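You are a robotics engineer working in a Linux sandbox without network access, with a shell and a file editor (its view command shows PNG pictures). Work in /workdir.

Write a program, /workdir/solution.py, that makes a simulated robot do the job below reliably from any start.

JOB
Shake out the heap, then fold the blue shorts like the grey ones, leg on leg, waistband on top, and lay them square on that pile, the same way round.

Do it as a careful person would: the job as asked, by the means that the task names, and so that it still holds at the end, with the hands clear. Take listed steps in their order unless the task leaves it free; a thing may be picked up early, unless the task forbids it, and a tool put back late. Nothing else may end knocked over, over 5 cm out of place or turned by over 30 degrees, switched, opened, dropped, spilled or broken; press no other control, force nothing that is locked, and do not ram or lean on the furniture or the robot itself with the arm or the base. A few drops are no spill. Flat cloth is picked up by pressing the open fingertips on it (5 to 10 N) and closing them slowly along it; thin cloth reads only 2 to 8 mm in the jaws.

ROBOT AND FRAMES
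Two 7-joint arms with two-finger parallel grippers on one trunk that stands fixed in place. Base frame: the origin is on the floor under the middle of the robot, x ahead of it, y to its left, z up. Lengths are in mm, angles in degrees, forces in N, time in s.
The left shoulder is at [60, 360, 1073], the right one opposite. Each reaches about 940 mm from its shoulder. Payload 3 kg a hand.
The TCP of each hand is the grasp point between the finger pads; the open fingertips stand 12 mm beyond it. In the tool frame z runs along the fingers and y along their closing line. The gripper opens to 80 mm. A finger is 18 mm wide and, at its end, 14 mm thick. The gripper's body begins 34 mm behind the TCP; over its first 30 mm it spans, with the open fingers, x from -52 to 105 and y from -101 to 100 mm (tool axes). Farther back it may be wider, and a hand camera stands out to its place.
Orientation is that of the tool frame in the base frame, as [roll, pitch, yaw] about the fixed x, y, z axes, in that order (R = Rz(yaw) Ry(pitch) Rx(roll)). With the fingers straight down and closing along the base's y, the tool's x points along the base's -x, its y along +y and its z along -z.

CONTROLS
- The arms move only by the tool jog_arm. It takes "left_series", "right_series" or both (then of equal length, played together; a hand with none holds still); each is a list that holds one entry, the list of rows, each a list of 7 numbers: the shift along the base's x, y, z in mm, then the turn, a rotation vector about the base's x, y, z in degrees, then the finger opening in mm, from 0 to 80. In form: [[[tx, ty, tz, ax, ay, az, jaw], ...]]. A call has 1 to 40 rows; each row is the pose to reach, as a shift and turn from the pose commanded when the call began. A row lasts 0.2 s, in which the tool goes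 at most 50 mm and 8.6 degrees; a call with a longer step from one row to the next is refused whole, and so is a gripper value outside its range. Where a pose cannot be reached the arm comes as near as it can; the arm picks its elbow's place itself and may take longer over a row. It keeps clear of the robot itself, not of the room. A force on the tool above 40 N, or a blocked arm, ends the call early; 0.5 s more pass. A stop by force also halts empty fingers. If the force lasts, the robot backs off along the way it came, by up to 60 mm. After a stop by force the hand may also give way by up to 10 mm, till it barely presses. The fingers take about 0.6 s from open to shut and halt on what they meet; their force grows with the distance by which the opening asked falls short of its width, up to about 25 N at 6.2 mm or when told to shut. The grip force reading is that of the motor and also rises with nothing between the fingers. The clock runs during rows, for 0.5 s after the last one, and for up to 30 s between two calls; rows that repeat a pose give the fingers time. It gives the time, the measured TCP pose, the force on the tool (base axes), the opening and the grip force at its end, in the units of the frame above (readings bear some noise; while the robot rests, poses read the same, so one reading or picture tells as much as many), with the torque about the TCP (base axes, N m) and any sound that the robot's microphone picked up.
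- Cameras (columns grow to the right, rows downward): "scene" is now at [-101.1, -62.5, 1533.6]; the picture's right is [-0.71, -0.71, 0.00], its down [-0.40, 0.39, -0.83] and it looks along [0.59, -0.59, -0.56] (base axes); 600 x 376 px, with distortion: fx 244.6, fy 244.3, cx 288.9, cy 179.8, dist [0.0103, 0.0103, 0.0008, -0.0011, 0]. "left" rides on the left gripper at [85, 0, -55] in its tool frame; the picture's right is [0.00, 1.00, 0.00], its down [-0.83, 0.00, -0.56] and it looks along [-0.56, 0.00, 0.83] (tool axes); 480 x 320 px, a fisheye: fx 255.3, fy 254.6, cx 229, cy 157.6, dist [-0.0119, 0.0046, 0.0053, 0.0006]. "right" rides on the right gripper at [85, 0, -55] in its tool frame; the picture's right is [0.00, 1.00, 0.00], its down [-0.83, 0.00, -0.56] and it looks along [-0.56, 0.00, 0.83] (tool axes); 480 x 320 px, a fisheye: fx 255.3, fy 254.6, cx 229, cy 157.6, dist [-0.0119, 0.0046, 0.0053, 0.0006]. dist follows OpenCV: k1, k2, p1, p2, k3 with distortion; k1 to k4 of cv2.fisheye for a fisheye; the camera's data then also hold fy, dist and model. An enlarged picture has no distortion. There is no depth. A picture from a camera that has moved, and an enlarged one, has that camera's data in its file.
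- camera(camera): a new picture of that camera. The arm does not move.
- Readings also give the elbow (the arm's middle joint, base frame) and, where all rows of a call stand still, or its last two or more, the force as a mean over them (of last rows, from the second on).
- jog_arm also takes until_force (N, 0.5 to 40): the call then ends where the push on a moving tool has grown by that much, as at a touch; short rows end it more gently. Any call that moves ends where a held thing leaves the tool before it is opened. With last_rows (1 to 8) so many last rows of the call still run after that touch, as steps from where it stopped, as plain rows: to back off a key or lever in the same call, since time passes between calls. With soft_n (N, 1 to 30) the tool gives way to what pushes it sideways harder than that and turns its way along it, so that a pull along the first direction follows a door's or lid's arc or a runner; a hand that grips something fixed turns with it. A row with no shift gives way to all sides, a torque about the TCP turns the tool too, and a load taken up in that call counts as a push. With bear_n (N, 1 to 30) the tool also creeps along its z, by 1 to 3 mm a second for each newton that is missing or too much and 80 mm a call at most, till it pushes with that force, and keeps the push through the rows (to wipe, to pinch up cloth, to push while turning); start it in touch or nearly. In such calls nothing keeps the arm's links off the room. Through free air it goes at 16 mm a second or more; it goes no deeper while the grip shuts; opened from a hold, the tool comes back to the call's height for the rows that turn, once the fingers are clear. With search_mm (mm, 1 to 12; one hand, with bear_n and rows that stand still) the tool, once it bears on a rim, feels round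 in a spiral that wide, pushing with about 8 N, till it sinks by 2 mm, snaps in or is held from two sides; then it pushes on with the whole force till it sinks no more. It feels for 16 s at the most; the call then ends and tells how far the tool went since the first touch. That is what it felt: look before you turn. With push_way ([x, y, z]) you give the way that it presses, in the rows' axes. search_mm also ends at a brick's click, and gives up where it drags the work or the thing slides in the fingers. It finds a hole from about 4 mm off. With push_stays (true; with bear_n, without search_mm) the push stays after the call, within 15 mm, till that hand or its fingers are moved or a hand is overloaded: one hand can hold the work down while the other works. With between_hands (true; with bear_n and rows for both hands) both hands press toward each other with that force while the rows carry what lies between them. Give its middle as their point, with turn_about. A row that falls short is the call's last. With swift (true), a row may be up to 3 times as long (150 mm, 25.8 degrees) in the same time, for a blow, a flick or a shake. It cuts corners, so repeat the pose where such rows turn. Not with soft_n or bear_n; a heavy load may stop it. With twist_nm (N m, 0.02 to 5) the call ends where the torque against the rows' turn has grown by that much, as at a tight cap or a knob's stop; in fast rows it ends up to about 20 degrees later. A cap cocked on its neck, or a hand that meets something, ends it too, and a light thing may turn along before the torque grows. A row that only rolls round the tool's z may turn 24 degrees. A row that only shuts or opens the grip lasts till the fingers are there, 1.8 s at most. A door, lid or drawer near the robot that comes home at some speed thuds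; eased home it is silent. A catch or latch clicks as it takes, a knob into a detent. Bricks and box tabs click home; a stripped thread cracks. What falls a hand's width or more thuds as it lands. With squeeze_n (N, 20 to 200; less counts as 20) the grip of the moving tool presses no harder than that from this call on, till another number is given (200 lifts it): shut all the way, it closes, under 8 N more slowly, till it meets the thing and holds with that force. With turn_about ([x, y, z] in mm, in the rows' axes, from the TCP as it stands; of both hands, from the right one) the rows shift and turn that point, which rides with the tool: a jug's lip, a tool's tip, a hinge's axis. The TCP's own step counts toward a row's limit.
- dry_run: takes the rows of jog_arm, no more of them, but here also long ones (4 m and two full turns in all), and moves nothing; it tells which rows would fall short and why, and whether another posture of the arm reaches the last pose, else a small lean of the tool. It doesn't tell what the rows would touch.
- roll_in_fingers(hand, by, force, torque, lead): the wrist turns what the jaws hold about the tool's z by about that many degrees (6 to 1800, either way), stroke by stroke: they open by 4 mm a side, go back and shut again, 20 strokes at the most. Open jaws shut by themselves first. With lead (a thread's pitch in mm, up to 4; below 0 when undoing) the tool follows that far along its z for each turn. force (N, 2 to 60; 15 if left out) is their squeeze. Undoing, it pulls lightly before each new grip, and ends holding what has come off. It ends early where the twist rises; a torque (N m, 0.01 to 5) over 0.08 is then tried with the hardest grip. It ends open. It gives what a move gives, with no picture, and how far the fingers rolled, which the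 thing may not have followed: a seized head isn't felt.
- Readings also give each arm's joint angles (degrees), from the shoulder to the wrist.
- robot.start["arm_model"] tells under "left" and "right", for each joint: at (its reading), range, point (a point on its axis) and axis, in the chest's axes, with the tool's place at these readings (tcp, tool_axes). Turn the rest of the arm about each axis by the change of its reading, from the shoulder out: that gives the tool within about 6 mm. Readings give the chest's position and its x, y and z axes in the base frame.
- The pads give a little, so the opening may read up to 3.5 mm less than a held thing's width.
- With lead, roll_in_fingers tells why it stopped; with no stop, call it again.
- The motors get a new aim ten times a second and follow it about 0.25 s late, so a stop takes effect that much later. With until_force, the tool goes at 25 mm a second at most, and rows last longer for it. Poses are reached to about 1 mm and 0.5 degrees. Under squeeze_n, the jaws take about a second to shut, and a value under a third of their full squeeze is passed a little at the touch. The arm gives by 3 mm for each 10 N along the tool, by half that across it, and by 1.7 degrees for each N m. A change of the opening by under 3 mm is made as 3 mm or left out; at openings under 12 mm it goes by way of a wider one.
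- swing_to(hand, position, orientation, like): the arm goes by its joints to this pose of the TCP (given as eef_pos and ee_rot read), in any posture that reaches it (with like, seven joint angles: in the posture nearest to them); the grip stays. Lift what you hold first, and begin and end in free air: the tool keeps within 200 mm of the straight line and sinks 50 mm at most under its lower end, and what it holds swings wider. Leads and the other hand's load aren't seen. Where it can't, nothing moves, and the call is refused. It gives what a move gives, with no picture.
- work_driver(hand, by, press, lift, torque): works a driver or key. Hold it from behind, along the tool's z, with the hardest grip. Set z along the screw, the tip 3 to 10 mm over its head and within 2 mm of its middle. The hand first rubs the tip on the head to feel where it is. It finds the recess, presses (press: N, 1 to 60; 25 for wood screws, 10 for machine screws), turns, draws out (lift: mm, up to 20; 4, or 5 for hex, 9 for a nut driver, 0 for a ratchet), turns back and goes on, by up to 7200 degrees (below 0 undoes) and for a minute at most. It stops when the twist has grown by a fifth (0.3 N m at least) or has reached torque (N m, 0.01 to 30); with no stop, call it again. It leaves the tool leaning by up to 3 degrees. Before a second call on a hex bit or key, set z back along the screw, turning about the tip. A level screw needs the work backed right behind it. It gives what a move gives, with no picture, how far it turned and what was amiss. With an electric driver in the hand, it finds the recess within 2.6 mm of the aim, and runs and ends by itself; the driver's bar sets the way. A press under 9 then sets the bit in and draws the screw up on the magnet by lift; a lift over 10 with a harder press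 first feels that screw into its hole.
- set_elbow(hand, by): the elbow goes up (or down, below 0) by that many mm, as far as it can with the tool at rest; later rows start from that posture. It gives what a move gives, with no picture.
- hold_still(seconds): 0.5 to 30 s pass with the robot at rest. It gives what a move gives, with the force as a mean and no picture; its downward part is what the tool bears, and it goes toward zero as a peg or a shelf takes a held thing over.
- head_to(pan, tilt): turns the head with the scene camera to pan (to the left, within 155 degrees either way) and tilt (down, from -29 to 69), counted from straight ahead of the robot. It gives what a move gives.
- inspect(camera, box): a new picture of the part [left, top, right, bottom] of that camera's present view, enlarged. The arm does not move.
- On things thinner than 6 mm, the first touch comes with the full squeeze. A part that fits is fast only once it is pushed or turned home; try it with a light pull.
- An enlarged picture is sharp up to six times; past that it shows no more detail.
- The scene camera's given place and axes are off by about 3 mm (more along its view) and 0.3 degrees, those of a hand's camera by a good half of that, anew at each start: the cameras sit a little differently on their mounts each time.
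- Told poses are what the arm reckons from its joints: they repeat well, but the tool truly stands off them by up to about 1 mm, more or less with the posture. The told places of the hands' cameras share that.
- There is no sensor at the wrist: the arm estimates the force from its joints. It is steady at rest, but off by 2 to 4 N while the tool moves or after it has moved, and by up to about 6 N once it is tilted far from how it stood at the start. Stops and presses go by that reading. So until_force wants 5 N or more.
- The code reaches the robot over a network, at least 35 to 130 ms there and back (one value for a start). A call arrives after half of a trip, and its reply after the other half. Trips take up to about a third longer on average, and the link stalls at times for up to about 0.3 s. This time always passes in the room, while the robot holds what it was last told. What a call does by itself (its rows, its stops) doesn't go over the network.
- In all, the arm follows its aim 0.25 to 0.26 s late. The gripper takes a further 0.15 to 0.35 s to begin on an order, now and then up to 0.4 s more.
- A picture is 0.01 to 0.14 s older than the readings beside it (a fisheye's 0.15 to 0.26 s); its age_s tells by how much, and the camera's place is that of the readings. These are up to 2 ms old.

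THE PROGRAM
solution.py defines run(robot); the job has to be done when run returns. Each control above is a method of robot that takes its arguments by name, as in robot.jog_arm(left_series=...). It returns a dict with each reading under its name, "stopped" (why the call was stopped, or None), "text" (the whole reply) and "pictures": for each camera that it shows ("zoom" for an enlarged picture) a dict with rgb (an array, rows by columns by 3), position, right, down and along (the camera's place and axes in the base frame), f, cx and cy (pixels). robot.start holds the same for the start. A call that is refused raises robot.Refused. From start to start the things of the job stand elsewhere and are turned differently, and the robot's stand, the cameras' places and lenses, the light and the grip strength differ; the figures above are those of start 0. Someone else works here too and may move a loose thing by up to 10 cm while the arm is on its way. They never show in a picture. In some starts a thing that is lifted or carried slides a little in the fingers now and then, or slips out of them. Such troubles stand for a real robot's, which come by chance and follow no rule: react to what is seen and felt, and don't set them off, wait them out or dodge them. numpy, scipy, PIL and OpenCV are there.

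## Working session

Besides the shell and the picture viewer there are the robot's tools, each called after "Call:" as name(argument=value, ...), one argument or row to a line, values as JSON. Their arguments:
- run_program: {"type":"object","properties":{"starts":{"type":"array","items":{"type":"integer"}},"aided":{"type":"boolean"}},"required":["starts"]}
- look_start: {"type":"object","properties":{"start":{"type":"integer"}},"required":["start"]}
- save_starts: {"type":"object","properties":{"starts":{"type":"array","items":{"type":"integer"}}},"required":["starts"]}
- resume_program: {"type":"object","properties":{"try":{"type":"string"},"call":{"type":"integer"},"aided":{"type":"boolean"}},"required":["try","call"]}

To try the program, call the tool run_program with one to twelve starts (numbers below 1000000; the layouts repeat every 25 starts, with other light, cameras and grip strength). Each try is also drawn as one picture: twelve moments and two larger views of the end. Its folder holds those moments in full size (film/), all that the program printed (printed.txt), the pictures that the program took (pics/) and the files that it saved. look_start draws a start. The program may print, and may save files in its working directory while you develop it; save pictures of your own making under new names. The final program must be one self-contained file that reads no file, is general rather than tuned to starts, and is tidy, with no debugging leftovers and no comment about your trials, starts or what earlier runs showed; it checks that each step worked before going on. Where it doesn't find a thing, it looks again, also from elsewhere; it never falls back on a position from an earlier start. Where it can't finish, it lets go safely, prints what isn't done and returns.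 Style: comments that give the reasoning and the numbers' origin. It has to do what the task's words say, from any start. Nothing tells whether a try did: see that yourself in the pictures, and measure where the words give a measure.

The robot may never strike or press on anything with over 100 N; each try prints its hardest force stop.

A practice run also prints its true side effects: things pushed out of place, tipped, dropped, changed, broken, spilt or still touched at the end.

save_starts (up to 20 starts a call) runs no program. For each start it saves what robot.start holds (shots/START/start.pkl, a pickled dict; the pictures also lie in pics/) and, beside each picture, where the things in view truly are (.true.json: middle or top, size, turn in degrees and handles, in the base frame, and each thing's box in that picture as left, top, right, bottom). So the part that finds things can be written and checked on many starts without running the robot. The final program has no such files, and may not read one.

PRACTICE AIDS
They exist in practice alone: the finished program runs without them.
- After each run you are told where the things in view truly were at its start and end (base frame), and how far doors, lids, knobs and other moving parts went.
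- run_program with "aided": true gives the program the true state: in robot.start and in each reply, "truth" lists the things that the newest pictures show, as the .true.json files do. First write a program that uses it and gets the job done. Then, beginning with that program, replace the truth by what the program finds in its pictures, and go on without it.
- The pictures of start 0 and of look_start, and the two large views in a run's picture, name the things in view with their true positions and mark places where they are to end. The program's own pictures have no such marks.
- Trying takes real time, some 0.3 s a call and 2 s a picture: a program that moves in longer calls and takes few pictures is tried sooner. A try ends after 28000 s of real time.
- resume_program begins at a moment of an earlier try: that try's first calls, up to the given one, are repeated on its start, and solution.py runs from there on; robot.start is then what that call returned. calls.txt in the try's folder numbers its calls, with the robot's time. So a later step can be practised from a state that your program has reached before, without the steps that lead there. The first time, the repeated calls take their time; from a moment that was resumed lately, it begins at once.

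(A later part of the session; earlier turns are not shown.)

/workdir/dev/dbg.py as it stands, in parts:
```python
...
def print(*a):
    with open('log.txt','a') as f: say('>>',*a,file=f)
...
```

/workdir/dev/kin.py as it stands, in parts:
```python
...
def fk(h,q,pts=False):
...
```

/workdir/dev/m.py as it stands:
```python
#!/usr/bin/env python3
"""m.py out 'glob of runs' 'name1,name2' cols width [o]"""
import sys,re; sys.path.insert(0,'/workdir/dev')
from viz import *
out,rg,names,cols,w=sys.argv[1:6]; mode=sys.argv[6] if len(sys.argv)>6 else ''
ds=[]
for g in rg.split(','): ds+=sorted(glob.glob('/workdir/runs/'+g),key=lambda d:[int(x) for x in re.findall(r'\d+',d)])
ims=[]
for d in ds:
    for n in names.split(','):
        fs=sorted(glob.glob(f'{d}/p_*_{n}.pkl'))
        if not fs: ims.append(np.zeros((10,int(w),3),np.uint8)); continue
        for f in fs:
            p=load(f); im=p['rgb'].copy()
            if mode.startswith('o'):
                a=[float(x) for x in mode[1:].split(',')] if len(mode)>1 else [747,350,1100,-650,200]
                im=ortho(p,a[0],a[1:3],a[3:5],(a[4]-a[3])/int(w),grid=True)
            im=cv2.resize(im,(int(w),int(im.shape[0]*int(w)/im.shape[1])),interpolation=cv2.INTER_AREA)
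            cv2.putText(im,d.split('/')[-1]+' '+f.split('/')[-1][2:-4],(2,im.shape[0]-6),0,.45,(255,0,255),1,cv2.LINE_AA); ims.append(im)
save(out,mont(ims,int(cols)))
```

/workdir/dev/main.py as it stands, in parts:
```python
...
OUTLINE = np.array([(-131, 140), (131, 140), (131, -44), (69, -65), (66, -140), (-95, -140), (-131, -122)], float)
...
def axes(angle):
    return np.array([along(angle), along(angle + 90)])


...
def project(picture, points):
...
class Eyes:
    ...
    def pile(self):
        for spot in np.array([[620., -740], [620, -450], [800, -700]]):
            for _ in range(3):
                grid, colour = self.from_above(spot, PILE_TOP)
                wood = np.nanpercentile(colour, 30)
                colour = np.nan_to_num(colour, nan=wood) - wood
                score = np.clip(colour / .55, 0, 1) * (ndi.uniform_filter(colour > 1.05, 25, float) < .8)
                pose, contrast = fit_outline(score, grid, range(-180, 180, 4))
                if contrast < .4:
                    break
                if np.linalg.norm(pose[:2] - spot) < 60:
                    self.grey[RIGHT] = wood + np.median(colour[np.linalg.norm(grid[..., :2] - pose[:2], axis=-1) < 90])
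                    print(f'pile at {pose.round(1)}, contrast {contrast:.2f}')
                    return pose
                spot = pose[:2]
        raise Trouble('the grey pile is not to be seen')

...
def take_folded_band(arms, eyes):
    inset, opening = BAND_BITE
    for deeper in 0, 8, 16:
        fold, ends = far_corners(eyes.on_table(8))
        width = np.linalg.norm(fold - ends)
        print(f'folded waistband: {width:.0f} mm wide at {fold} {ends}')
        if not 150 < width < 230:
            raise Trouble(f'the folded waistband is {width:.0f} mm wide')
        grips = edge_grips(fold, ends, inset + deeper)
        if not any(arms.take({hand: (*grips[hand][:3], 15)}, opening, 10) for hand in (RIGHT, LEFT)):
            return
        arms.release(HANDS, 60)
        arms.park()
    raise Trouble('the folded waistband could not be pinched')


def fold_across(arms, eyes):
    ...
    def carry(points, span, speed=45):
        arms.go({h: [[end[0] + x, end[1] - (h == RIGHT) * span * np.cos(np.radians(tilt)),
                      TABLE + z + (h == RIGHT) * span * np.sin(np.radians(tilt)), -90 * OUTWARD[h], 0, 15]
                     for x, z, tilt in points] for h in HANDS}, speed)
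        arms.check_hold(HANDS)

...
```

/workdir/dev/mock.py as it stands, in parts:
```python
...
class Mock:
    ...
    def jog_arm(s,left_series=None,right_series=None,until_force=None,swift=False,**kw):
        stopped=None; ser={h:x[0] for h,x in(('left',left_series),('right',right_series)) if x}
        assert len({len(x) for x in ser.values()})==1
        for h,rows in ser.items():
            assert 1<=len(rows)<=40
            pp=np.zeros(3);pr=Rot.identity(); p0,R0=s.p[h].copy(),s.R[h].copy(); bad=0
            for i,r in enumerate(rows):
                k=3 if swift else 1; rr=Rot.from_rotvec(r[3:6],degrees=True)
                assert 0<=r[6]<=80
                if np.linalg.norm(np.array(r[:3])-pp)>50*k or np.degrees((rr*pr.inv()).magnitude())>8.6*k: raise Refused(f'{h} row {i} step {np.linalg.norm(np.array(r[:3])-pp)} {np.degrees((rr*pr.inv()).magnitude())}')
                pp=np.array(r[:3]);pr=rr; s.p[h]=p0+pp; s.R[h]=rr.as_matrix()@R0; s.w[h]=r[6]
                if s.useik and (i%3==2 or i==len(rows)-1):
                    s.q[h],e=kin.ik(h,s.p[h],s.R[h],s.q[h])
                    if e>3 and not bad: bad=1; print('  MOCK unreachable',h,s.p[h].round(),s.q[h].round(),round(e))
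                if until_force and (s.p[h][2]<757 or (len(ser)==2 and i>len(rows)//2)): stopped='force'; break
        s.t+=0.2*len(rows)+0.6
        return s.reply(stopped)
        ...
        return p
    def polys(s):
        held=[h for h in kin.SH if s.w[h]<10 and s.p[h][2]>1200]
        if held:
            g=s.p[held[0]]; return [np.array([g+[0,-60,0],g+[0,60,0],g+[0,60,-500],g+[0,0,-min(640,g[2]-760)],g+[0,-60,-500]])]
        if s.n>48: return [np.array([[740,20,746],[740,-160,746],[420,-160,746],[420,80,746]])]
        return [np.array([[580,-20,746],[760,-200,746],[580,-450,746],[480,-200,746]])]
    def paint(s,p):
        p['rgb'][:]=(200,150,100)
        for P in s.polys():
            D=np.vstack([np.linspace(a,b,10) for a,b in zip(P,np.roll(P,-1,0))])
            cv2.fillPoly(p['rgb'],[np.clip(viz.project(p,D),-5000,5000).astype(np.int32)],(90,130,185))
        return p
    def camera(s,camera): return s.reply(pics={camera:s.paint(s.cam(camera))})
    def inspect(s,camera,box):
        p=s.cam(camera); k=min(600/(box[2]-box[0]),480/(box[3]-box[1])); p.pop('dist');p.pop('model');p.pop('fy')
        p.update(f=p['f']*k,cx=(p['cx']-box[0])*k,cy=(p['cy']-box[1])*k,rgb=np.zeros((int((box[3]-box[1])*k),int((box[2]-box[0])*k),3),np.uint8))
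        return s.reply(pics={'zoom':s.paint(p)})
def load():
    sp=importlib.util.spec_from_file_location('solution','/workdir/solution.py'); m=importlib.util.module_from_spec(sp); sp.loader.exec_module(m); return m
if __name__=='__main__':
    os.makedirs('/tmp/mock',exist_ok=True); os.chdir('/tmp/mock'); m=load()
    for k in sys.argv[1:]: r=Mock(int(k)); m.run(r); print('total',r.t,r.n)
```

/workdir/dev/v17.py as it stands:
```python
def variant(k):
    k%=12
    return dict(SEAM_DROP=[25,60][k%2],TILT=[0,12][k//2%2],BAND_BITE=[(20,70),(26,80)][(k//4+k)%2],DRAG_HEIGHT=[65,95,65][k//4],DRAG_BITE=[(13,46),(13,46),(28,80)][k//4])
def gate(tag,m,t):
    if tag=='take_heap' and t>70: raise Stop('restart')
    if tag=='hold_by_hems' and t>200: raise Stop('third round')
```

View /workdir/v1.png

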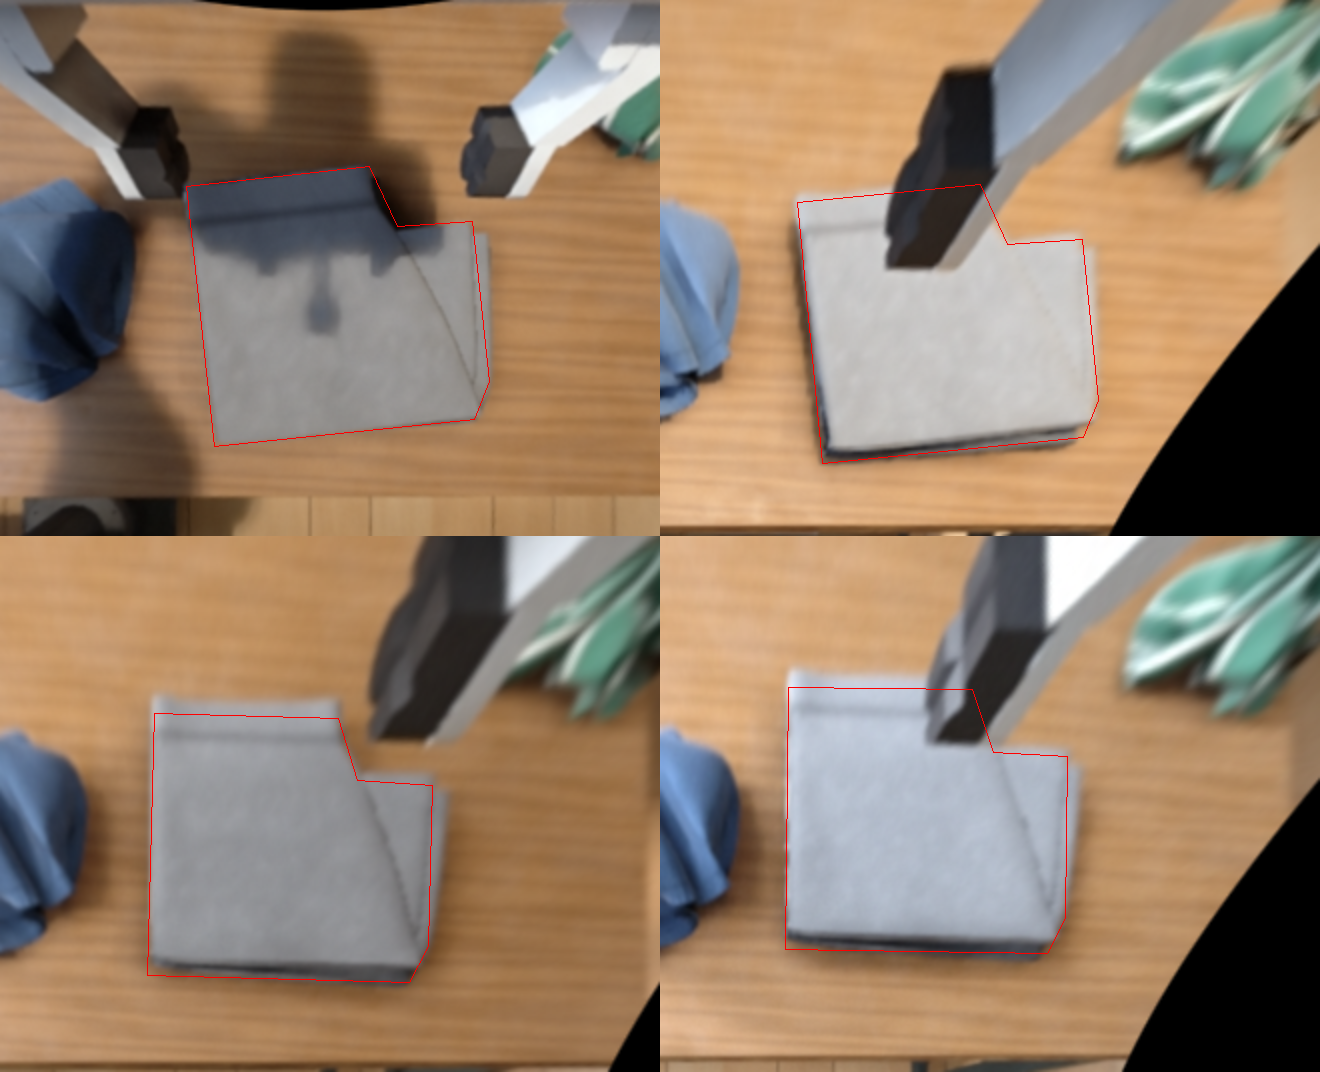

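```bash
cd /workdir && sed -i 's/if contrast < .4:/if contrast < .3:/' dev/main.py && python3 - <<'E'
s=open('dev/mock.py').read()
a=s.index("    def polys(s):"); b=s.index("    def camera(s,camera)")
s=s[:a]+'''    def polys(s):
        f=sys._getframe(); st=[]; loc={}
        while f: st.append(f.f_code.co_name); loc.setdefault(f.f_code.co_name,f.f_locals); f=f.f_back
        import main
        Z=lambda P,z=748: np.c_[np.array(P,float),np.full(len(P),z)]
        pile=Z(main.OUTLINE@main.axes(s.pile[2])+s.pile[:2],777); out=[(pile,(170,170,170))]; B=(90,130,185)
        g=s.p['right']; m=(g+s.p['left'])/2
        if 'hang' in st: P=np.array([g+[0,-60,0],g+[0,60,0],g+[0,60,-400],g+[0,0,-(430 if g[2]<1400 else 640)],g+[0,-60,-400]])
        elif 'hanging' in st:
            s.hangs+=1
            P=m+np.array([[0,280,0],[0,-280,0],[0,-140,-420]]) if s.hangs==1 else m+np.array([[0,280,0],[0,-280,0],[0,-180,-420],[0,180,-420]])
        elif 'take_heap' in st: P=Z([[540,-250],[720,-250],[720,-470],[540,-470]],790)
        elif 'hold_by_hems' in st: P=Z([[820,80],[820,-480],[540,-290]])
        elif 'take_tip' in st: P=Z([[510,-110],[650,-300],[570,-450],[480,-250]])
        elif 'take_far_corners' in st: P=Z([[750,-10],[780,-378],[410,-480],[410,80]] if loc['take_far_corners']['least_width']<300 else [[780,85],[780,-465],[410,-380],[410,0]])
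        elif 'fold_leg_on_leg' in st: P=Z([[705,70],[705,-300],[415,-385],[415,140]])
        elif 'take_folded_band' in st: P=Z([[705,-115],[705,-300],[415,-385],[415,0]])
        elif s.p['right'][1]<-500 and 'folded' in st: P=pile+[5,5,8]
        else: P=Z(main.OUTLINE+[592,-195],755)
        return out+[(P,B)]
    def paint(s,p):
        p['rgb'][:]=(200,150,100)
        for P,c in s.polys():
            D=np.vstack([np.linspace(a,b,10) for a,b in zip(P,np.roll(P,-1,0))])
            cv2.fillPoly(p['rgb'],[np.clip(viz.project(p,D),-5000,5000).astype(np.int32)],c)
        return p
'''+s[b:]
s=s.replace("s.n=0\n","s.n=0; s.hangs=0; s.pile=np.array([(619,-710,6),(633,-816,0),(604,-785,15),(687,-693,14),(626,-790,-10),(572,-700,-9)][k%6],float)\n",1)
s=s.replace("if until_force and (s.p[h][2]<757 or (len(ser)==2 and i>len(rows)//2)): stopped='force'; break","""if until_force and (s.p[h][2]<(793 if s.p[h][1]<-560 else 761) or (len(ser)==2 and i>len(rows)*.4)): stopped='force'; break
                low=min((s.p[h]+s.R[h]@[x,y,z])[2] for x in(-52,105) for y in(-100,100) for z in(-34,-64))
                if low<(785 if s.p[h][1]<-560 else 750) and s.p[h][0]>400 and not bad: bad=1; print('  MOCK body low',h,s.p[h].round(),round(low))""")
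s=s.replace("        s.t+=0.2*len(rows)+0.6","""        A,B=[np.vstack([np.linspace(a,b,8) for a,b in zip(P[3:],P[4:]+[s.p[h]-s.R[h][:,2]*100])]) for h in kin.SH for P in[kin.fk(h,s.q[h],True)[2]]]
        d=np.linalg.norm(A[:,None]-B,axis=-1).min()
        if d<190: print('  MOCK arms close',round(d),s.p['left'].round(),s.p['right'].round())
        s.t+=0.2*len(rows)+0.6""")
open('dev/mock.py','w').write(s)
E
cat dev/main.py dev/dbg.py dev/v17.py > solution.py; rm -f /tmp/mock/*; time python3 dev/mock.py 0; grep -v PIC /tmp/mock/log.txt | cut -c1-170
```

```text
  MOCK unreachable right [ 570.   50. 1490.] [ 39.  26.   0.  27.  -0.  96. -51.] 3
  MOCK body low left [ 681. -134.  757.] 750
  MOCK arms close 190 [ 520.  -70. 1270.] [ 520. -208. 1270.]
t 237.8 ['on the pile: off by [4.2 4.9 0.1], edges out by [-4. -4.  5.  5.]']
total 237.80000000000004 112
>> variant 0 {'SEAM_DROP': 25, 'TILT': 0, 'BAND_BITE': (20, 70), 'DRAG_HEIGHT': 65, 'DRAG_BITE': (13, 46)}
1 1 run turn_head l:[406, -62, 1050] F[0, 0, 0] w80.0 r:[376, -453, 1037] F[0, 0, 0] w80.0 
3 4.2 take_heap go l:[480, 280, 1000] F[0, 0, 0] w80.0 r:[480, -600, 1000] F[0, 0, 0] w80.0 
5 6.6 take_heap go r:[631, -358, 900] F[0, 0, 0] w80.0 
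6 8.4 take_heap go r:[631, -358, 810] F[0, 0, 0] w80.0 
7 9.2 take_heap shift r:[631, -358, 810] F[0, 0, 0] w4.0 
8 13.2 hang go r:[570, -20, 1280] F[0, 0, 0] w4.0 
9 15.4 hang shake r:[570, -20, 1280] F[0, 0, 0] w4.0 
>> hanging from one hand: 426 mm long
11 20.2 find_two_corners go r:[570, -430, 815] F[0, 0, 0] w4.0 
12 21.0 find_two_corners release r:[570, -430, 815] F[0, 0, 0] w80.0 
13 22.6 find_two_corners release r:[570, -430, 935] F[0, 0, 0] w80.0 
15 25.4 take_tip take r:[518, -141, 781] F[0, 0, 0] w70.0 
16 28.4 take_tip pinch r:[518, -141, 757] F[0, 0, 0] w70.0 
17 29.8 take_tip pinch r:[518, -141, 758] F[0, 0, 0] w4.0 
18 34.2 hang go r:[570, 50, 1450] F[0, 0, 0] w4.0 
19 36.4 hang shake r:[570, 50, 1450] F[0, 0, 0] w4.0 
>> hanging from one hand: 624 mm long
21 42.0 find_two_corners go r:[570, -530, 985] F[0, 0, 0] w4.0 
23 45.4 take_tip take l:[518, -141, 781] F[0, 0, 0] w70.0 
24 48.4 take_tip pinch l:[518, -141, 757] F[0, 0, 0] w70.0 
25 49.8 take_tip pinch l:[518, -141, 758] F[0, 0, 0] w4.0 
26 53.0 hold_by_hems hold_up l:[480, -19, 1220] F[0, 0, 0] w4.0 r:[480, -401, 1220] F[0, 0, 0] w4.0 
27 58.8 hold_by_hems tighten l:[480, 41, 1220] F[0, 0, 0] w4.0 r:[480, -461, 1220] F[0, 0, 0] w4.0 
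28 59.6 hold_by_hems tighten l:[480, 36, 1220] F[0, 0, 0] w4.0 r:[480, -456, 1220] F[0, 0, 0] w4.0 
29 61.8 hold_by_hems shake l:[480, 36, 1220] F[0, 0, 0] w4.0 r:[480, -456, 1220] F[0, 0, 0] w4.0 
>> two corners held: 502 mm apart, 135 mm wide at the bottom
31 66.8 hold_by_hems both l:[820, 80, 800] F[0, 0, 0] w4.0 r:[820, -412, 800] F[0, 0, 0] w4.0 
33 67.6 hold_by_hems release r:[820, -412, 800] F[0, 0, 0] w80.0 
34 69.2 hold_by_hems release r:[820, -412, 900] F[0, 0, 0] w80.0 
36 72.4 take_tip take r:[571, -284, 781] F[0, 0, 0] w70.0 
37 75.4 take_tip pinch r:[571, -284, 757] F[0, 0, 0] w70.0 
38 76.8 take_tip pinch r:[571, -284, 758] F[0, 0, 0] w4.0 
39 80.6 hold_by_hems hold_up l:[520, 16, 1250] F[0, 0, 0] w4.0 r:[520, -416, 1250] F[0, 0, 0] w4.0 
40 86.4 hold_by_hems tighten l:[520, 76, 1250] F[0, 0, 0] w4.0 r:[520, -476, 1250] F[0, 0, 0] w4.0 
41 87.2 hold_by_hems tighten l:[520, 31, 1250] F[0, 0, 0] w4.0 r:[520, -431, 1250] F[0, 0, 0] w4.0 
42 89.4 hold_by_hems shake l:[520, 31, 1250] F[0, 0, 0] w4.0 r:[520, -431, 1250] F[0, 0, 0] w4.0 
>> two corners held: 552 mm apart, 405 mm wide at the bottom
44 95.6 lay_open both l:[400, 85, 805] F[0, 0, 0] w4.0 r:[400, -377, 805] F[0, 0, 0] w4.0 
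45 96.4 shake_out release l:[400, 85, 805] F[0, 0, 0] w80.0 r:[400, -377, 805] F[0, 0, 0] w80.0 
46 98.0 shake_out release l:[400, 85, 905] F[0, 0, 0] w80.0 r:[400, -377, 905] F[0, 0, 0] w80.0 
47 100.2 shake_out park l:[480, 280, 1000] F[0, 0, 0] w80.0 r:[480, -600, 1000] F[0, 0, 0] w80.0 
>> far corners [751. -14.] [ 781. -376.]: 363 mm apart
49 103.6 take_far_corners take l:[733, -34, 781] F[0, 0, 0] w70.0 r:[760, -360, 781] F[0, 0, 0] w70.0 
50 106.6 take_far_corners pinch l:[733, -34, 757] F[0, 0, 0] w70.0 
51 108.0 take_far_corners pinch l:[733, -34, 757] F[0, 0, 0] w4.0 
52 111.0 take_far_corners pinch r:[760, -360, 757] F[0, 0, 0] w70.0 
53 112.4 take_far_corners pinch r:[760, -360, 757] F[0, 0, 0] w4.0 
54 116.2 shake_out hold_up l:[480, -40, 1270] F[0, 0, 0] w4.0 r:[480, -340, 1270] F[0, 0, 0] w4.0 
55 118.6 shake_out tighten l:[480, -15, 1270] F[0, 0, 0] w4.0 r:[480, -365, 1270] F[0, 0, 0] w4.0 
56 119.4 shake_out tighten l:[480, -18, 1270] F[0, 0, 0] w4.0 r:[480, -362, 1270] F[0, 0, 0] w4.0 
57 121.6 shake_out shake l:[480, -18, 1270] F[0, 0, 0] w4.0 r:[480, -362, 1270] F[0, 0, 0] w4.0 
>> waistband held: 350 mm between the hands
58 128.4 lay_open both l:[355, -18, 790] F[0, 0, 0] w4.0 r:[355, -362, 790] F[0, 0, 0] w4.0 
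60 131.0 fold_leg_on_leg both l:[315, 57, 1024] F[0, 0, 0] w4.0 r:[315, -287, 1024] F[0, 0, 0] w4.0 
61 135.2 fold_leg_on_leg both l:[685, 57, 773] F[0, 0, 0] w4.0 r:[685, -287, 773] F[0, 0, 0] w4.0 
62 136.0 fold_leg_on_leg release l:[685, 57, 773] F[0, 0, 0] w50.0 r:[685, -287, 773] F[0, 0, 0] w50.0 
63 137.6 fold_leg_on_leg release l:[705, 57, 863] F[0, 0, 0] w50.0 r:[705, -287, 863] F[0, 0, 0] w50.0 
64 140.6 fold_leg_on_leg park l:[480, 280, 1000] F[0, 0, 0] w80.0 r:[480, -600, 1000] F[0, 0, 0] w80.0 
>> waistband lies 366 mm wide at [703.  70.] [ 705. -296.]
66 145.2 fold_leg_on_leg take r:[678, 65, 781] F[0, 0, 0] w50.0 
67 148.2 fold_leg_on_leg pinch r:[678, 65, 757] F[0, 0, 0] w50.0 
68 149.6 fold_leg_on_leg pinch r:[678, 65, 758] F[0, 0, 0] w4.0 
69 154.0 fold_leg_on_leg go r:[680, -263, 781] F[0, 0, 0] w4.0 
70 154.8 fold_leg_on_leg release r:[680, -263, 781] F[0, 0, 0] w40.0 
71 156.4 fold_leg_on_leg release r:[680, -293, 871] F[0, 0, 0] w40.0 
72 159.8 fold_leg_on_leg park r:[480, -600, 1000] F[0, 0, 0] w80.0 
>> folded waistband: 178 mm wide at [ 701. -116.] [ 699. -294.]
74 163.0 take_folded_band take r:[679, -276, 781] F[0, 0, 0] w70.0 
75 166.0 take_folded_band pinch r:[679, -276, 757] F[0, 0, 0] w70.0 
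76 167.4 take_folded_band pinch r:[679, -276, 757] F[0, 0, 0] w4.0 
77 171.0 take_folded_band take l:[681, -134, 781] F[0, 0, 0] w70.0 
78 174.0 take_folded_band pinch l:[681, -134, 757] F[0, 0, 0] w70.0 
79 175.4 take_folded_band pinch l:[681, -134, 757] F[0, 0, 0] w4.0 
80 177.0 fold_across go l:[651, -134, 872] F[0, 0, 0] w4.0 r:[649, -276, 872] F[0, 0, 0] w4.0 
81 180.0 fold_across go l:[520, -70, 1270] F[0, 0, 0] w4.0 r:[520, -208, 1270] F[0, 0, 0] w4.0 
82 181.4 fold_across tighten l:[520, -55, 1270] F[0, 0, 0] w4.0 r:[520, -223, 1270] F[0, 0, 0] w4.0 
83 182.2 fold_across tighten l:[520, -58, 1270] F[0, 0, 0] w4.0 r:[520, -220, 1270] F[0, 0, 0] w4.0 
>> folded waistband held: 162 mm between the hands
84 184.4 fold_across shake l:[520, -58, 1270] F[0, 0, 0] w4.0 r:[520, -220, 1270] F[0, 0, 0] w4.0 
85 186.8 fold_across go l:[785, -70, 1235] F[0, 0, 0] w4.0 r:[785, -232, 1235] F[0, 0, 0] w4.0 
87 191.4 fold_across go l:[365, -70, 995] F[0, 0, 0] w4.0 r:[365, -232, 995] F[0, 0, 0] w4.0 
89 195.8 fold_across go l:[700, -70, 773] F[0, 0, 0] w4.0 r:[700, -232, 773] F[0, 0, 0] w4.0 
90 196.6 fold_across release l:[700, -70, 773] F[0, 0, 0] w50.0 r:[700, -232, 773] F[0, 0, 0] w50.0 
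91 198.2 fold_across release l:[720, -70, 863] F[0, 0, 0] w50.0 r:[720, -232, 863] F[0, 0, 0] w50.0 
92 201.4 fold_across park l:[480, 280, 1000] F[0, 0, 0] w80.0 
93 205.0 drag_onto_pile pile r:[574, -709, 1100] F[0, 0, 0] w80.0 
>> pile at [ 620.4 -709.9    6. ], contrast 0.87
95 208.4 drag_onto_pile folded r:[537, -211, 1100] F[0, 0, 0] w80.0 
>> folded shorts at [ 593.  -193.9    0. ], edges out by [ 1. -1. -1. -1.] (near, right, far, left)
97 209.4 drag_onto_pile turn_head l:[480, 280, 1000] F[0, 0, 0] w80.0 r:[537, -211, 1100] F[0, 0, 0] w80.0 
100 215.6 drag_onto_pile take r:[583, -320, 781] F[0, 0, 0] w46.0 
101 218.6 drag_onto_pile pinch r:[583, -320, 757] F[0, 0, 0] w46.0 
102 220.0 drag_onto_pile pinch r:[583, -320, 757] F[0, 0, 0] w4.0 
103 224.4 drag_onto_pile go r:[565, -597, 810] F[0, 0, 0] w4.0 
105 228.0 drag_onto_pile go r:[623, -836, 807] F[0, 0, 0] w4.0 
107 228.8 drag_onto_pile release r:[623, -836, 807] F[0, 0, 0] w46.0 
108 230.4 drag_onto_pile release r:[627, -856, 917] F[0, 0, 0] w46.0 
109 235.0 drag_onto_pile folded r:[573, -681, 1100] F[0, 0, 0] w80.0 
>> on the pile: off by [4.2 4.9 0.1], edges out by [-4. -4.  5.  5.]
111 237.8 drag_onto_pile go r:[560, -280, 1050] F[0, 0, 0] w80.0 
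real	0m7.699s
user	0m7.797s
sys	0m0.092s
```

```bash
cd /workdir && sed -i 's/(\*grips\[hand\]\[:3\], 15)/(*grips[hand][:3], 17)/; s/-90 \* OUTWARD\[h\], 0, 15\]/-90 * OUTWARD[h], 0, 17]/' dev/main.py && grep -n ", 17" dev/main.py && cat dev/main.py dev/dbg.py dev/v17.py > solution.py && python3 dev/mock.py 1 2 3 4 5
```

```text
552:        if not any(arms.take({hand: (*grips[hand][:3], 17)}, opening, 10) for hand in (RIGHT, LEFT)):
564:                      TABLE + z + (h == RIGHT) * span * np.sin(np.radians(tilt)), -90 * OUTWARD[h], 0, 17]
610:    for t in np.linspace(0, 1, 17):
  MOCK unreachable right [ 570.   50. 1490.] [ 39.  26.   0.  27.  -0.  96. -51.] 3
t 240.6 ['on the pile: off by [4.2 4.9 0.1], edges out by [-4. -4.  5.  5.]', 'on the pile: off by [4.5 5.  0.1], edges out by [-5. -6.  4.  4.]']
total 240.60000000000002 114
  MOCK unreachable right [ 570.   50. 1490.] [ 39.  26.   0.  27.  -0.  96. -51.] 3
  MOCK body low left [ 681. -134.  757.] 750
t 239.6 ['on the pile: off by [4.2 4.9 0.1], edges out by [-4. -4.  5.  5.]', 'on the pile: off by [4.5 5.  0.1], edges out by [-5. -6.  4.  4.]', 'on the pile: off by [4.5 4.5 0.1], edges out by [-5. -4.  6.  3.]']
total 239.60000000000002 113
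  MOCK unreachable right [ 570.   50. 1490.] [ 39.  26.   0.  27.  -0.  96. -51.] 3
t 239.4 ['on the pile: off by [4.2 4.9 0.1], edges out by [-4. -4.  5.  5.]', 'on the pile: off by [4.5 5.  0.1], edges out by [-5. -6.  4.  4.]', 'on the pile: off by [4.5 4.5 0.1], edges out by [-5. -4.  6.  3.]', 'on the pile: off by [4.5 4.5 0.2], edges out by [-5. -4.  6.  3.]']
total 239.40000000000003 115
  MOCK unreachable right [ 570.   50. 1490.] [ 39.  26.   0.  27.  -0.  96. -51.] 3
t 239.6 ['on the pile: off by [4.2 4.9 0.1], edges out by [-4. -4.  5.  5.]', 'on the pile: off by [4.5 5.  0.1], edges out by [-5. -6.  4.  4.]', 'on the pile: off by [4.5 4.5 0.1], edges out by [-5. -4.  6.  3.]', 'on the pile: off by [4.5 4.5 0.2], edges out by [-5. -4.  6.  3.]', 'on the pile: off by [4.7 4.3 0.1], edges out by [-4. -5.  4.  5.]']
total 239.60000000000002 112
  MOCK unreachable right [ 570.   50. 1490.] [ 39.  26.   0.  27.  -0.  96. -51.] 3
  MOCK body low left [ 681. -134.  757.] 750
t 239.2 ['on the pile: off by [4.2 4.9 0.1], edges out by [-4. -4.  5.  5.]', 'on the pile: off by [4.5 5.  0.1], edges out by [-5. -6.  4.  4.]', 'on the pile: off by [4.5 4.5 0.1], edges out by [-5. -4.  6.  3.]', 'on the pile: off by [4.5 4.5 0.2], edges out by [-5. -4.  6.  3.]', 'on the pile: off by [4.7 4.3 0.1], edges out by [-4. -5.  4.  5.]', 'on the pile: off by [4.6 4.9 0.1], edges out by [-4. -5.  4.  6.]']
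total 239.20000000000002 114
```

Call:
run_program(
  starts=[12,13,14,15,16,17,18,19,20,21,22,23],
  aided=true,
)

```text
start 12: the program ran to its end; ended at 115 s after 49 calls; force stops 0; side effects: none; picture: runs/017_start12/film.png
truly, at the start (base frame, mm): blue shorts middle [632.0, -355.0, 778.0], its own corners (two of the hem, then the upper outer ends) [[583.0, -344.0, 746.0], [589.0, -461.0, 746.0], [697.0, -476.0, 748.0], [724.0, -326.0, 748.0]], the middle of its top edge [652.0, -431.0, 746.0], 18% lying open; folded grey shorts middle [612.0, -820.0, 769.0], turned -89.0 degrees
truly, at the end (base frame, mm): blue shorts middle [658.0, -157.0, 776.0], its own corners (two of the hem, then the upper outer ends) [[735.0, -122.0, 746.0], [531.0, -171.0, 755.0], [644.0, -243.0, 768.0], [666.0, -200.0, 746.0]], the middle of its top edge [665.0, -234.0, 762.0], 20% lying open; folded grey shorts middle [612.0, -820.0, 769.0], turned -89.0 degrees; folded grey shorts middle [606.0, -826.0, 753.0], turned -92.0 degrees
t 115.2 ['trouble: the two hems could not be found', 'STOP restart']

start 13: the program ran to its end; ended at 113 s after 50 calls; force stops 0; side effects: none; picture: runs/017_start13/film.png
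truly, at the start (base frame, mm): blue shorts middle [632.0, -355.0, 778.0], its own corners (two of the hem, then the upper outer ends) [[583.0, -344.0, 746.0], [589.0, -461.0, 746.0], [697.0, -476.0, 748.0], [724.0, -326.0, 748.0]], the middle of its top edge [652.0, -431.0, 746.0], 18% lying open
truly, at the end (base frame, mm): blue shorts middle [563.0, -214.0, 751.0], its own corners (two of the hem, then the upper outer ends) [[398.0, -422.0, 739.0], [376.0, 30.0, 689.0], [780.0, -33.0, 752.0], [784.0, -394.0, 761.0]], the middle of its top edge [788.0, -218.0, 747.0], 72% lying open; folded grey shorts middle [625.0, -859.0, 769.0], turned -92.0 degrees; folded grey shorts middle [620.0, -865.0, 753.0], turned -95.0 degrees
t 113.2 ["trouble: the cloth at [771. -62.] is out of the left hand's reach", 'STOP restart']

start 14: the program ran to its end; ended at 109 s after 49 calls; force stops 0; side effects: none; picture: runs/017_start14/film.png
truly, at the start (base frame, mm): blue shorts middle [632.0, -355.0, 778.0], its own corners (two of the hem, then the upper outer ends) [[583.0, -344.0, 746.0], [589.0, -461.0, 746.0], [697.0, -476.0, 748.0], [724.0, -326.0, 748.0]], the middle of its top edge [652.0, -431.0, 746.0], 18% lying open
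truly, at the end (base frame, mm): blue shorts middle [676.0, -197.0, 772.0], its own corners (two of the hem, then the upper outer ends) [[621.0, -177.0, 801.0], [667.0, -149.0, 746.0], [582.0, -132.0, 753.0], [572.0, -174.0, 757.0]], the middle of its top edge [708.0, -265.0, 746.0], 17% lying open; folded grey shorts middle [591.0, -862.0, 769.0], turned -90.0 degrees; folded grey shorts middle [586.0, -868.0, 753.0], turned -92.0 degrees
t 109.1 ['trouble: the two hems could not be found', 'STOP restart']

start 15: the program ran to its end; ended at 115 s after 53 calls; force stops 0; side effects: wash shorts on the floor; picture: runs/017_start15/film.png
truly, at the start (base frame, mm): blue shorts middle [632.0, -355.0, 778.0], its own corners (two of the hem, then the upper outer ends) [[583.0, -344.0, 746.0], [589.0, -461.0, 746.0], [697.0, -476.0, 748.0], [724.0, -326.0, 748.0]], the middle of its top edge [652.0, -431.0, 746.0], 18% lying open; folded grey shorts middle [603.0, -800.0, 769.0], turned -87.0 degrees; folded grey shorts middle [598.0, -806.0, 753.0], turned -90.0 degrees
truly, at the end (base frame, mm): blue shorts middle [309.0, -308.0, 16.0], its own corners (two of the hem, then the upper outer ends) [[42.0, -487.0, 21.0], [307.0, -96.0, 2.0], [423.0, -366.0, 1.0], [305.0, -505.0, 14.0]], the middle of its top edge [431.0, -405.0, 3.0], 48% lying open; folded grey shorts middle [603.0, -800.0, 769.0], turned -87.0 degrees; folded grey shorts middle [598.0, -806.0, 753.0], turned -90.0 degrees
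t 114.6 ['trouble: the blue shorts are not in view', 'STOP restart']

start 16: the program ran to its end; ended at 86 s after 37 calls; force stops 0; side effects: none; picture: runs/017_start16/film.png
truly, at the start (base frame, mm): blue shorts middle [632.0, -355.0, 778.0], its own corners (two of the hem, then the upper outer ends) [[583.0, -344.0, 746.0], [589.0, -461.0, 746.0], [697.0, -476.0, 748.0], [724.0, -326.0, 748.0]], the middle of its top edge [652.0, -431.0, 746.0], 18% lying open; folded grey shorts middle [603.0, -739.0, 769.0], turned -91.0 degrees; folded grey shorts middle [598.0, -745.0, 753.0], turned -94.0 degrees
truly, at the end (base frame, mm): blue shorts middle [548.0, -202.0, 743.0], its own corners (two of the hem, then the upper outer ends) [[356.0, -495.0, 697.0], [386.0, 92.0, 641.0], [771.0, -12.0, 755.0], [764.0, -377.0, 760.0]], the middle of its top edge [772.0, -194.0, 759.0], 75% lying open; folded grey shorts middle [603.0, -739.0, 769.0], turned -91.0 degrees; folded grey shorts middle [598.0, -745.0, 753.0], turned -94.0 degrees
t 85.7 ["trouble: the cloth at [765. -30.] is out of the left hand's reach", 'STOP restart']

start 17: the program ran to its end; ended at 142 s after 59 calls; force stops 0; side effects: none; picture: runs/017_start17/film.png
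truly, at the start (base frame, mm): blue shorts middle [632.0, -355.0, 778.0], its own corners (two of the hem, then the upper outer ends) [[583.0, -344.0, 746.0], [589.0, -461.0, 746.0], [697.0, -476.0, 748.0], [724.0, -326.0, 748.0]], the middle of its top edge [652.0, -431.0, 746.0], 18% lying open; folded grey shorts middle [669.0, -692.0, 769.0], turned -79.0 degrees; folded grey shorts middle [665.0, -699.0, 753.0], turned -82.0 degrees
truly, at the end (base frame, mm): blue shorts middle [613.0, -161.0, 767.0], its own corners (two of the hem, then the upper outer ends) [[587.0, 44.0, 747.0], [685.0, -177.0, 798.0], [733.0, -225.0, 758.0], [568.0, -127.0, 746.0]], the middle of its top edge [626.0, -268.0, 755.0], 23% lying open; folded grey shorts middle [669.0, -692.0, 769.0], turned -79.0 degrees; folded grey shorts middle [665.0, -699.0, 753.0], turned -82.0 degrees
t 141.7 ['trouble: the two hems could not be found', 'STOP restart']

start 18: the program ran to its end; ended at 178 s after 75 calls; force stops 0; side effects: none; picture: runs/017_start18/film.png
truly, at the start (base frame, mm): blue shorts middle [632.0, -355.0, 778.0], its own corners (two of the hem, then the upper outer ends) [[583.0, -344.0, 746.0], [589.0, -461.0, 746.0], [697.0, -476.0, 748.0], [724.0, -326.0, 748.0]], the middle of its top edge [652.0, -431.0, 746.0], 18% lying open
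truly, at the end (base frame, mm): blue shorts middle [560.0, -162.0, 756.0], its own corners (two of the hem, then the upper outer ends) [[585.0, -390.0, 768.0], [616.0, 108.0, 749.0], [680.0, -240.0, 770.0], [709.0, -262.0, 763.0]], the middle of its top edge [696.0, -139.0, 760.0], 42% lying open; folded grey shorts middle [601.0, -745.0, 769.0], turned -88.0 degrees; folded grey shorts middle [595.0, -751.0, 753.0], turned -91.0 degrees
t 177.7 ['trouble: the folded waistband is 386 mm wide', 'STOP restart']

start 19: the program ran to its end; ended at 178 s after 75 calls; force stops 0; side effects: none; picture: runs/017_start19/film.png
truly, at the start (base frame, mm): blue shorts middle [632.0, -355.0, 778.0], its own corners (two of the hem, then the upper outer ends) [[583.0, -344.0, 746.0], [589.0, -461.0, 746.0], [697.0, -476.0, 748.0], [724.0, -326.0, 748.0]], the middle of its top edge [652.0, -431.0, 746.0], 18% lying open; folded grey shorts middle [576.0, -721.0, 769.0], turned -87.0 degrees; folded grey shorts middle [570.0, -728.0, 753.0], turned -90.0 degrees
truly, at the end (base frame, mm): blue shorts middle [565.0, -177.0, 757.0], its own corners (two of the hem, then the upper outer ends) [[586.0, -343.0, 746.0], [625.0, 115.0, 751.0], [705.0, -281.0, 782.0], [724.0, -283.0, 754.0]], the middle of its top edge [718.0, -123.0, 764.0], 39% lying open; folded grey shorts middle [576.0, -721.0, 769.0], turned -87.0 degrees; folded grey shorts middle [570.0, -728.0, 753.0], turned -90.0 degrees
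t 177.6 ['trouble: the folded waistband is 411 mm wide', 'STOP restart']

start 20: the program ran to its end; ended at 166 s after 70 calls; force stops 0; side effects: none; picture: runs/017_start20/film.png
truly, at the start (base frame, mm): blue shorts middle [632.0, -355.0, 778.0], its own corners (two of the hem, then the upper outer ends) [[583.0, -344.0, 746.0], [589.0, -461.0, 746.0], [697.0, -476.0, 748.0], [724.0, -326.0, 748.0]], the middle of its top edge [652.0, -431.0, 746.0], 18% lying open
truly, at the end (base frame, mm): blue shorts middle [668.0, -189.0, 773.0], its own corners (two of the hem, then the upper outer ends) [[605.0, -159.0, 780.0], [536.0, -292.0, 746.0], [662.0, -29.0, 752.0], [578.0, -145.0, 753.0]], the middle of its top edge [715.0, -184.0, 758.0], 20% lying open; folded grey shorts middle [689.0, -702.0, 769.0], turned -101.0 degrees; folded grey shorts middle [683.0, -707.0, 753.0], turned -103.0 degrees
t 165.6 ['trouble: the two hems could not be found', 'STOP restart']

start 21: the program ran to its end; ended at 135 s after 62 calls; force stops 0; side effects: none; picture: runs/017_start21/film.png
truly, at the start (base frame, mm): blue shorts middle [632.0, -355.0, 778.0], its own corners (two of the hem, then the upper outer ends) [[583.0, -344.0, 746.0], [589.0, -461.0, 746.0], [697.0, -476.0, 748.0], [724.0, -326.0, 748.0]], the middle of its top edge [652.0, -431.0, 746.0], 18% lying open; folded grey shorts middle [634.0, -696.0, 769.0], turned -87.0 degrees; folded grey shorts middle [629.0, -702.0, 753.0], turned -90.0 degrees
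truly, at the end (base frame, mm): blue shorts middle [666.0, -192.0, 777.0], its own corners (two of the hem, then the upper outer ends) [[625.0, -198.0, 810.0], [641.0, -59.0, 759.0], [743.0, -178.0, 746.0], [543.0, -180.0, 756.0]], the middle of its top edge [690.0, -111.0, 773.0], 17% lying open; folded grey shorts middle [634.0, -696.0, 769.0], turned -87.0 degrees; folded grey shorts middle [629.0, -702.0, 753.0], turned -90.0 degrees
t 135.1 ['trouble: the two hems could not be found', 'STOP restart']

start 22: the program ran to its end; ended at 113 s after 47 calls; force stops 0; side effects: none; picture: runs/017_start22/film.png
truly, at the start (base frame, mm): blue shorts middle [632.0, -355.0, 778.0], its own corners (two of the hem, then the upper outer ends) [[583.0, -344.0, 746.0], [589.0, -461.0, 746.0], [697.0, -476.0, 748.0], [724.0, -326.0, 748.0]], the middle of its top edge [652.0, -431.0, 746.0], 18% lying open
truly, at the end (base frame, mm): blue shorts middle [574.0, -200.0, 750.0], its own corners (two of the hem, then the upper outer ends) [[372.0, 65.0, 691.0], [374.0, -462.0, 790.0], [791.0, -385.0, 749.0], [801.0, -22.0, 757.0]], the middle of its top edge [794.0, -200.0, 748.0], 77% lying open; folded grey shorts middle [580.0, -844.0, 769.0], turned -86.0 degrees; folded grey shorts middle [575.0, -851.0, 753.0], turned -89.0 degrees
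t 112.9 ["trouble: the cloth at [802. -41.] is out of the left hand's reach", 'STOP restart']

start 23: the program ran to its end; ended at 111 s after 50 calls; force stops 0; side effects: none; picture: runs/017_start23/film.png
truly, at the start (base frame, mm): blue shorts middle [632.0, -355.0, 778.0], its own corners (two of the hem, then the upper outer ends) [[583.0, -344.0, 746.0], [589.0, -461.0, 746.0], [697.0, -476.0, 748.0], [724.0, -326.0, 748.0]], the middle of its top edge [652.0, -431.0, 746.0], 18% lying open
truly, at the end (base frame, mm): blue shorts middle [580.0, -198.0, 751.0], its own corners (two of the hem, then the upper outer ends) [[384.0, -481.0, 716.0], [385.0, 101.0, 704.0], [827.0, -34.0, 756.0], [770.0, -407.0, 760.0]], the middle of its top edge [805.0, -225.0, 751.0], 75% lying open; folded grey shorts middle [596.0, -839.0, 769.0], turned -91.0 degrees; folded grey shorts middle [591.0, -845.0, 753.0], turned -93.0 degrees
t 111.4 ["trouble: the cloth at [809. -53.] is out of the left hand's reach", 'STOP restart']
```

```bash
cd /workdir; for d in runs/017_start*; do echo == $d; grep "^>>" $d/log.txt | tail -n +2 | cut -c4-70 | tr '\n' ';'; echo; done; python3 dev/m.py v1.png '017_start1[2-7]' hang,taketip,holdbyhems 12 165
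```

```text
== runs/017_start12
hanging from one hand: 535 mm long;hanging from one hand: 672 mm long;two corners held: 559 mm apart, 159 mm wide at the bottom;two corners held: 454 mm apart, 174 mm wide at the bottom;trouble: the two hems could not be found;STOP restart;
== runs/017_start13
hanging from one hand: 535 mm long;hanging from one hand: 705 mm long;two corners held: 590 mm apart, 153 mm wide at the bottom;two corners held: 618 mm apart, 363 mm wide at the bottom;far corners [791. -44.] [ 793. -402.]: 358 mm apart;trouble: the cloth at [771. -62.] is out of the left hand's reach;STOP restart;
== runs/017_start14
hanging from one hand: 535 mm long;hanging from one hand: 606 mm long;two corners held: 550 mm apart, 138 mm wide at the bottom;two corners held: 455 mm apart, 219 mm wide at the bottom;trouble: the two hems could not be found;STOP restart;
== runs/017_start15
hanging from one hand: 535 mm long;hanging from one hand: 675 mm long;two corners held: 583 mm apart, 408 mm wide at the bottom;far corners [415.  86.] [ 625. -282.]: 424 mm apart;waistband held: 390 mm between the hands;trouble: the blue shorts are not in view;STOP restart;
== runs/017_start16
hanging from one hand: 535 mm long;hanging from one hand: 705 mm long;two corners held: 620 mm apart, 300 mm wide at the bottom;far corners [785. -12.] [ 789. -372.]: 360 mm apart;trouble: the cloth at [765. -30.] is out of the left hand's reach;STOP restart;
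== runs/017_start17
hanging from one hand: 535 mm long;hanging from one hand: 507 mm long;hanging from one hand: 657 mm long;two corners held: 503 mm apart, 333 mm wide at the bottom;two corners held: 381 mm apart, 114 mm wide at the bottom;trouble: the two hems could not be found;STOP restart;
== runs/017_start18
hanging from one hand: 535 mm long;hanging from one hand: 678 mm long;two corners held: 581 mm apart, 138 mm wide at the bottom;two corners held: 603 mm apart, 366 mm wide at the bottom;far corners [775.  -6.] [ 811. -362.]: 358 mm apart;waistband held: 349 mm between the hands;waistband lies 350 mm wide at [705.  62.] [ 721. -288.];folded waistband: 386 mm wide at [633.  94.] [ 727. -280.];trouble: the folded waistband is 386 mm wide;STOP restart;
== runs/017_start19
hanging from one hand: 447 mm long;hanging from one hand: 693 mm long;two corners held: 569 mm apart, 165 mm wide at the bottom;two corners held: 646 mm apart, 387 mm wide at the bottom;far corners [775.  -4.] [ 815. -364.]: 362 mm apart;waistband held: 342 mm between the hands;waistband lies 364 mm wide at [703.  70.] [ 719. -294.];folded waistband: 411 mm wide at [619. 112.] [ 723. -286.];trouble: the folded waistband is 411 mm wide;STOP restart;
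== runs/017_start20
hanging from one hand: 535 mm long;hanging from one hand: 594 mm long;two corners held: 499 mm apart, 162 mm wide at the bottom;two corners held: 534 mm apart, 108 mm wide at the bottom;two corners held: 484 mm apart, 78 mm wide at the bottom;trouble: the two hems could not be found;STOP restart;
== runs/017_start21
hanging from one hand: 535 mm long;hanging from one hand: 621 mm long;two corners held: 502 mm apart, 99 mm wide at the bottom;two corners held: 552 mm apart, 138 mm wide at the bottom;two corners held: 462 mm apart, 141 mm wide at the bottom;trouble: the two hems could not be found;STOP restart;
== runs/017_start22
hanging from one hand: 534 mm long;hanging from one hand: 432 mm long;hanging from one hand: 705 mm long;two corners held: 642 mm apart, 285 mm wide at the bottom;far corners [823. -24.] [ 801. -376.]: 353 mm apart;trouble: the cloth at [802. -41.] is out of the left hand's reach;STOP restart;
== runs/017_start23
hanging from one hand: 535 mm long;hanging from one hand: 705 mm long;two corners held: 500 mm apart, 204 mm wide at the bottom;two corners held: 611 mm apart, 390 mm wide at the bottom;far corners [831. -38.] [ 783. -406.]: 371 mm apart;trouble: the cloth at [809. -53.] is out of the left hand's reach;STOP restart;
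```

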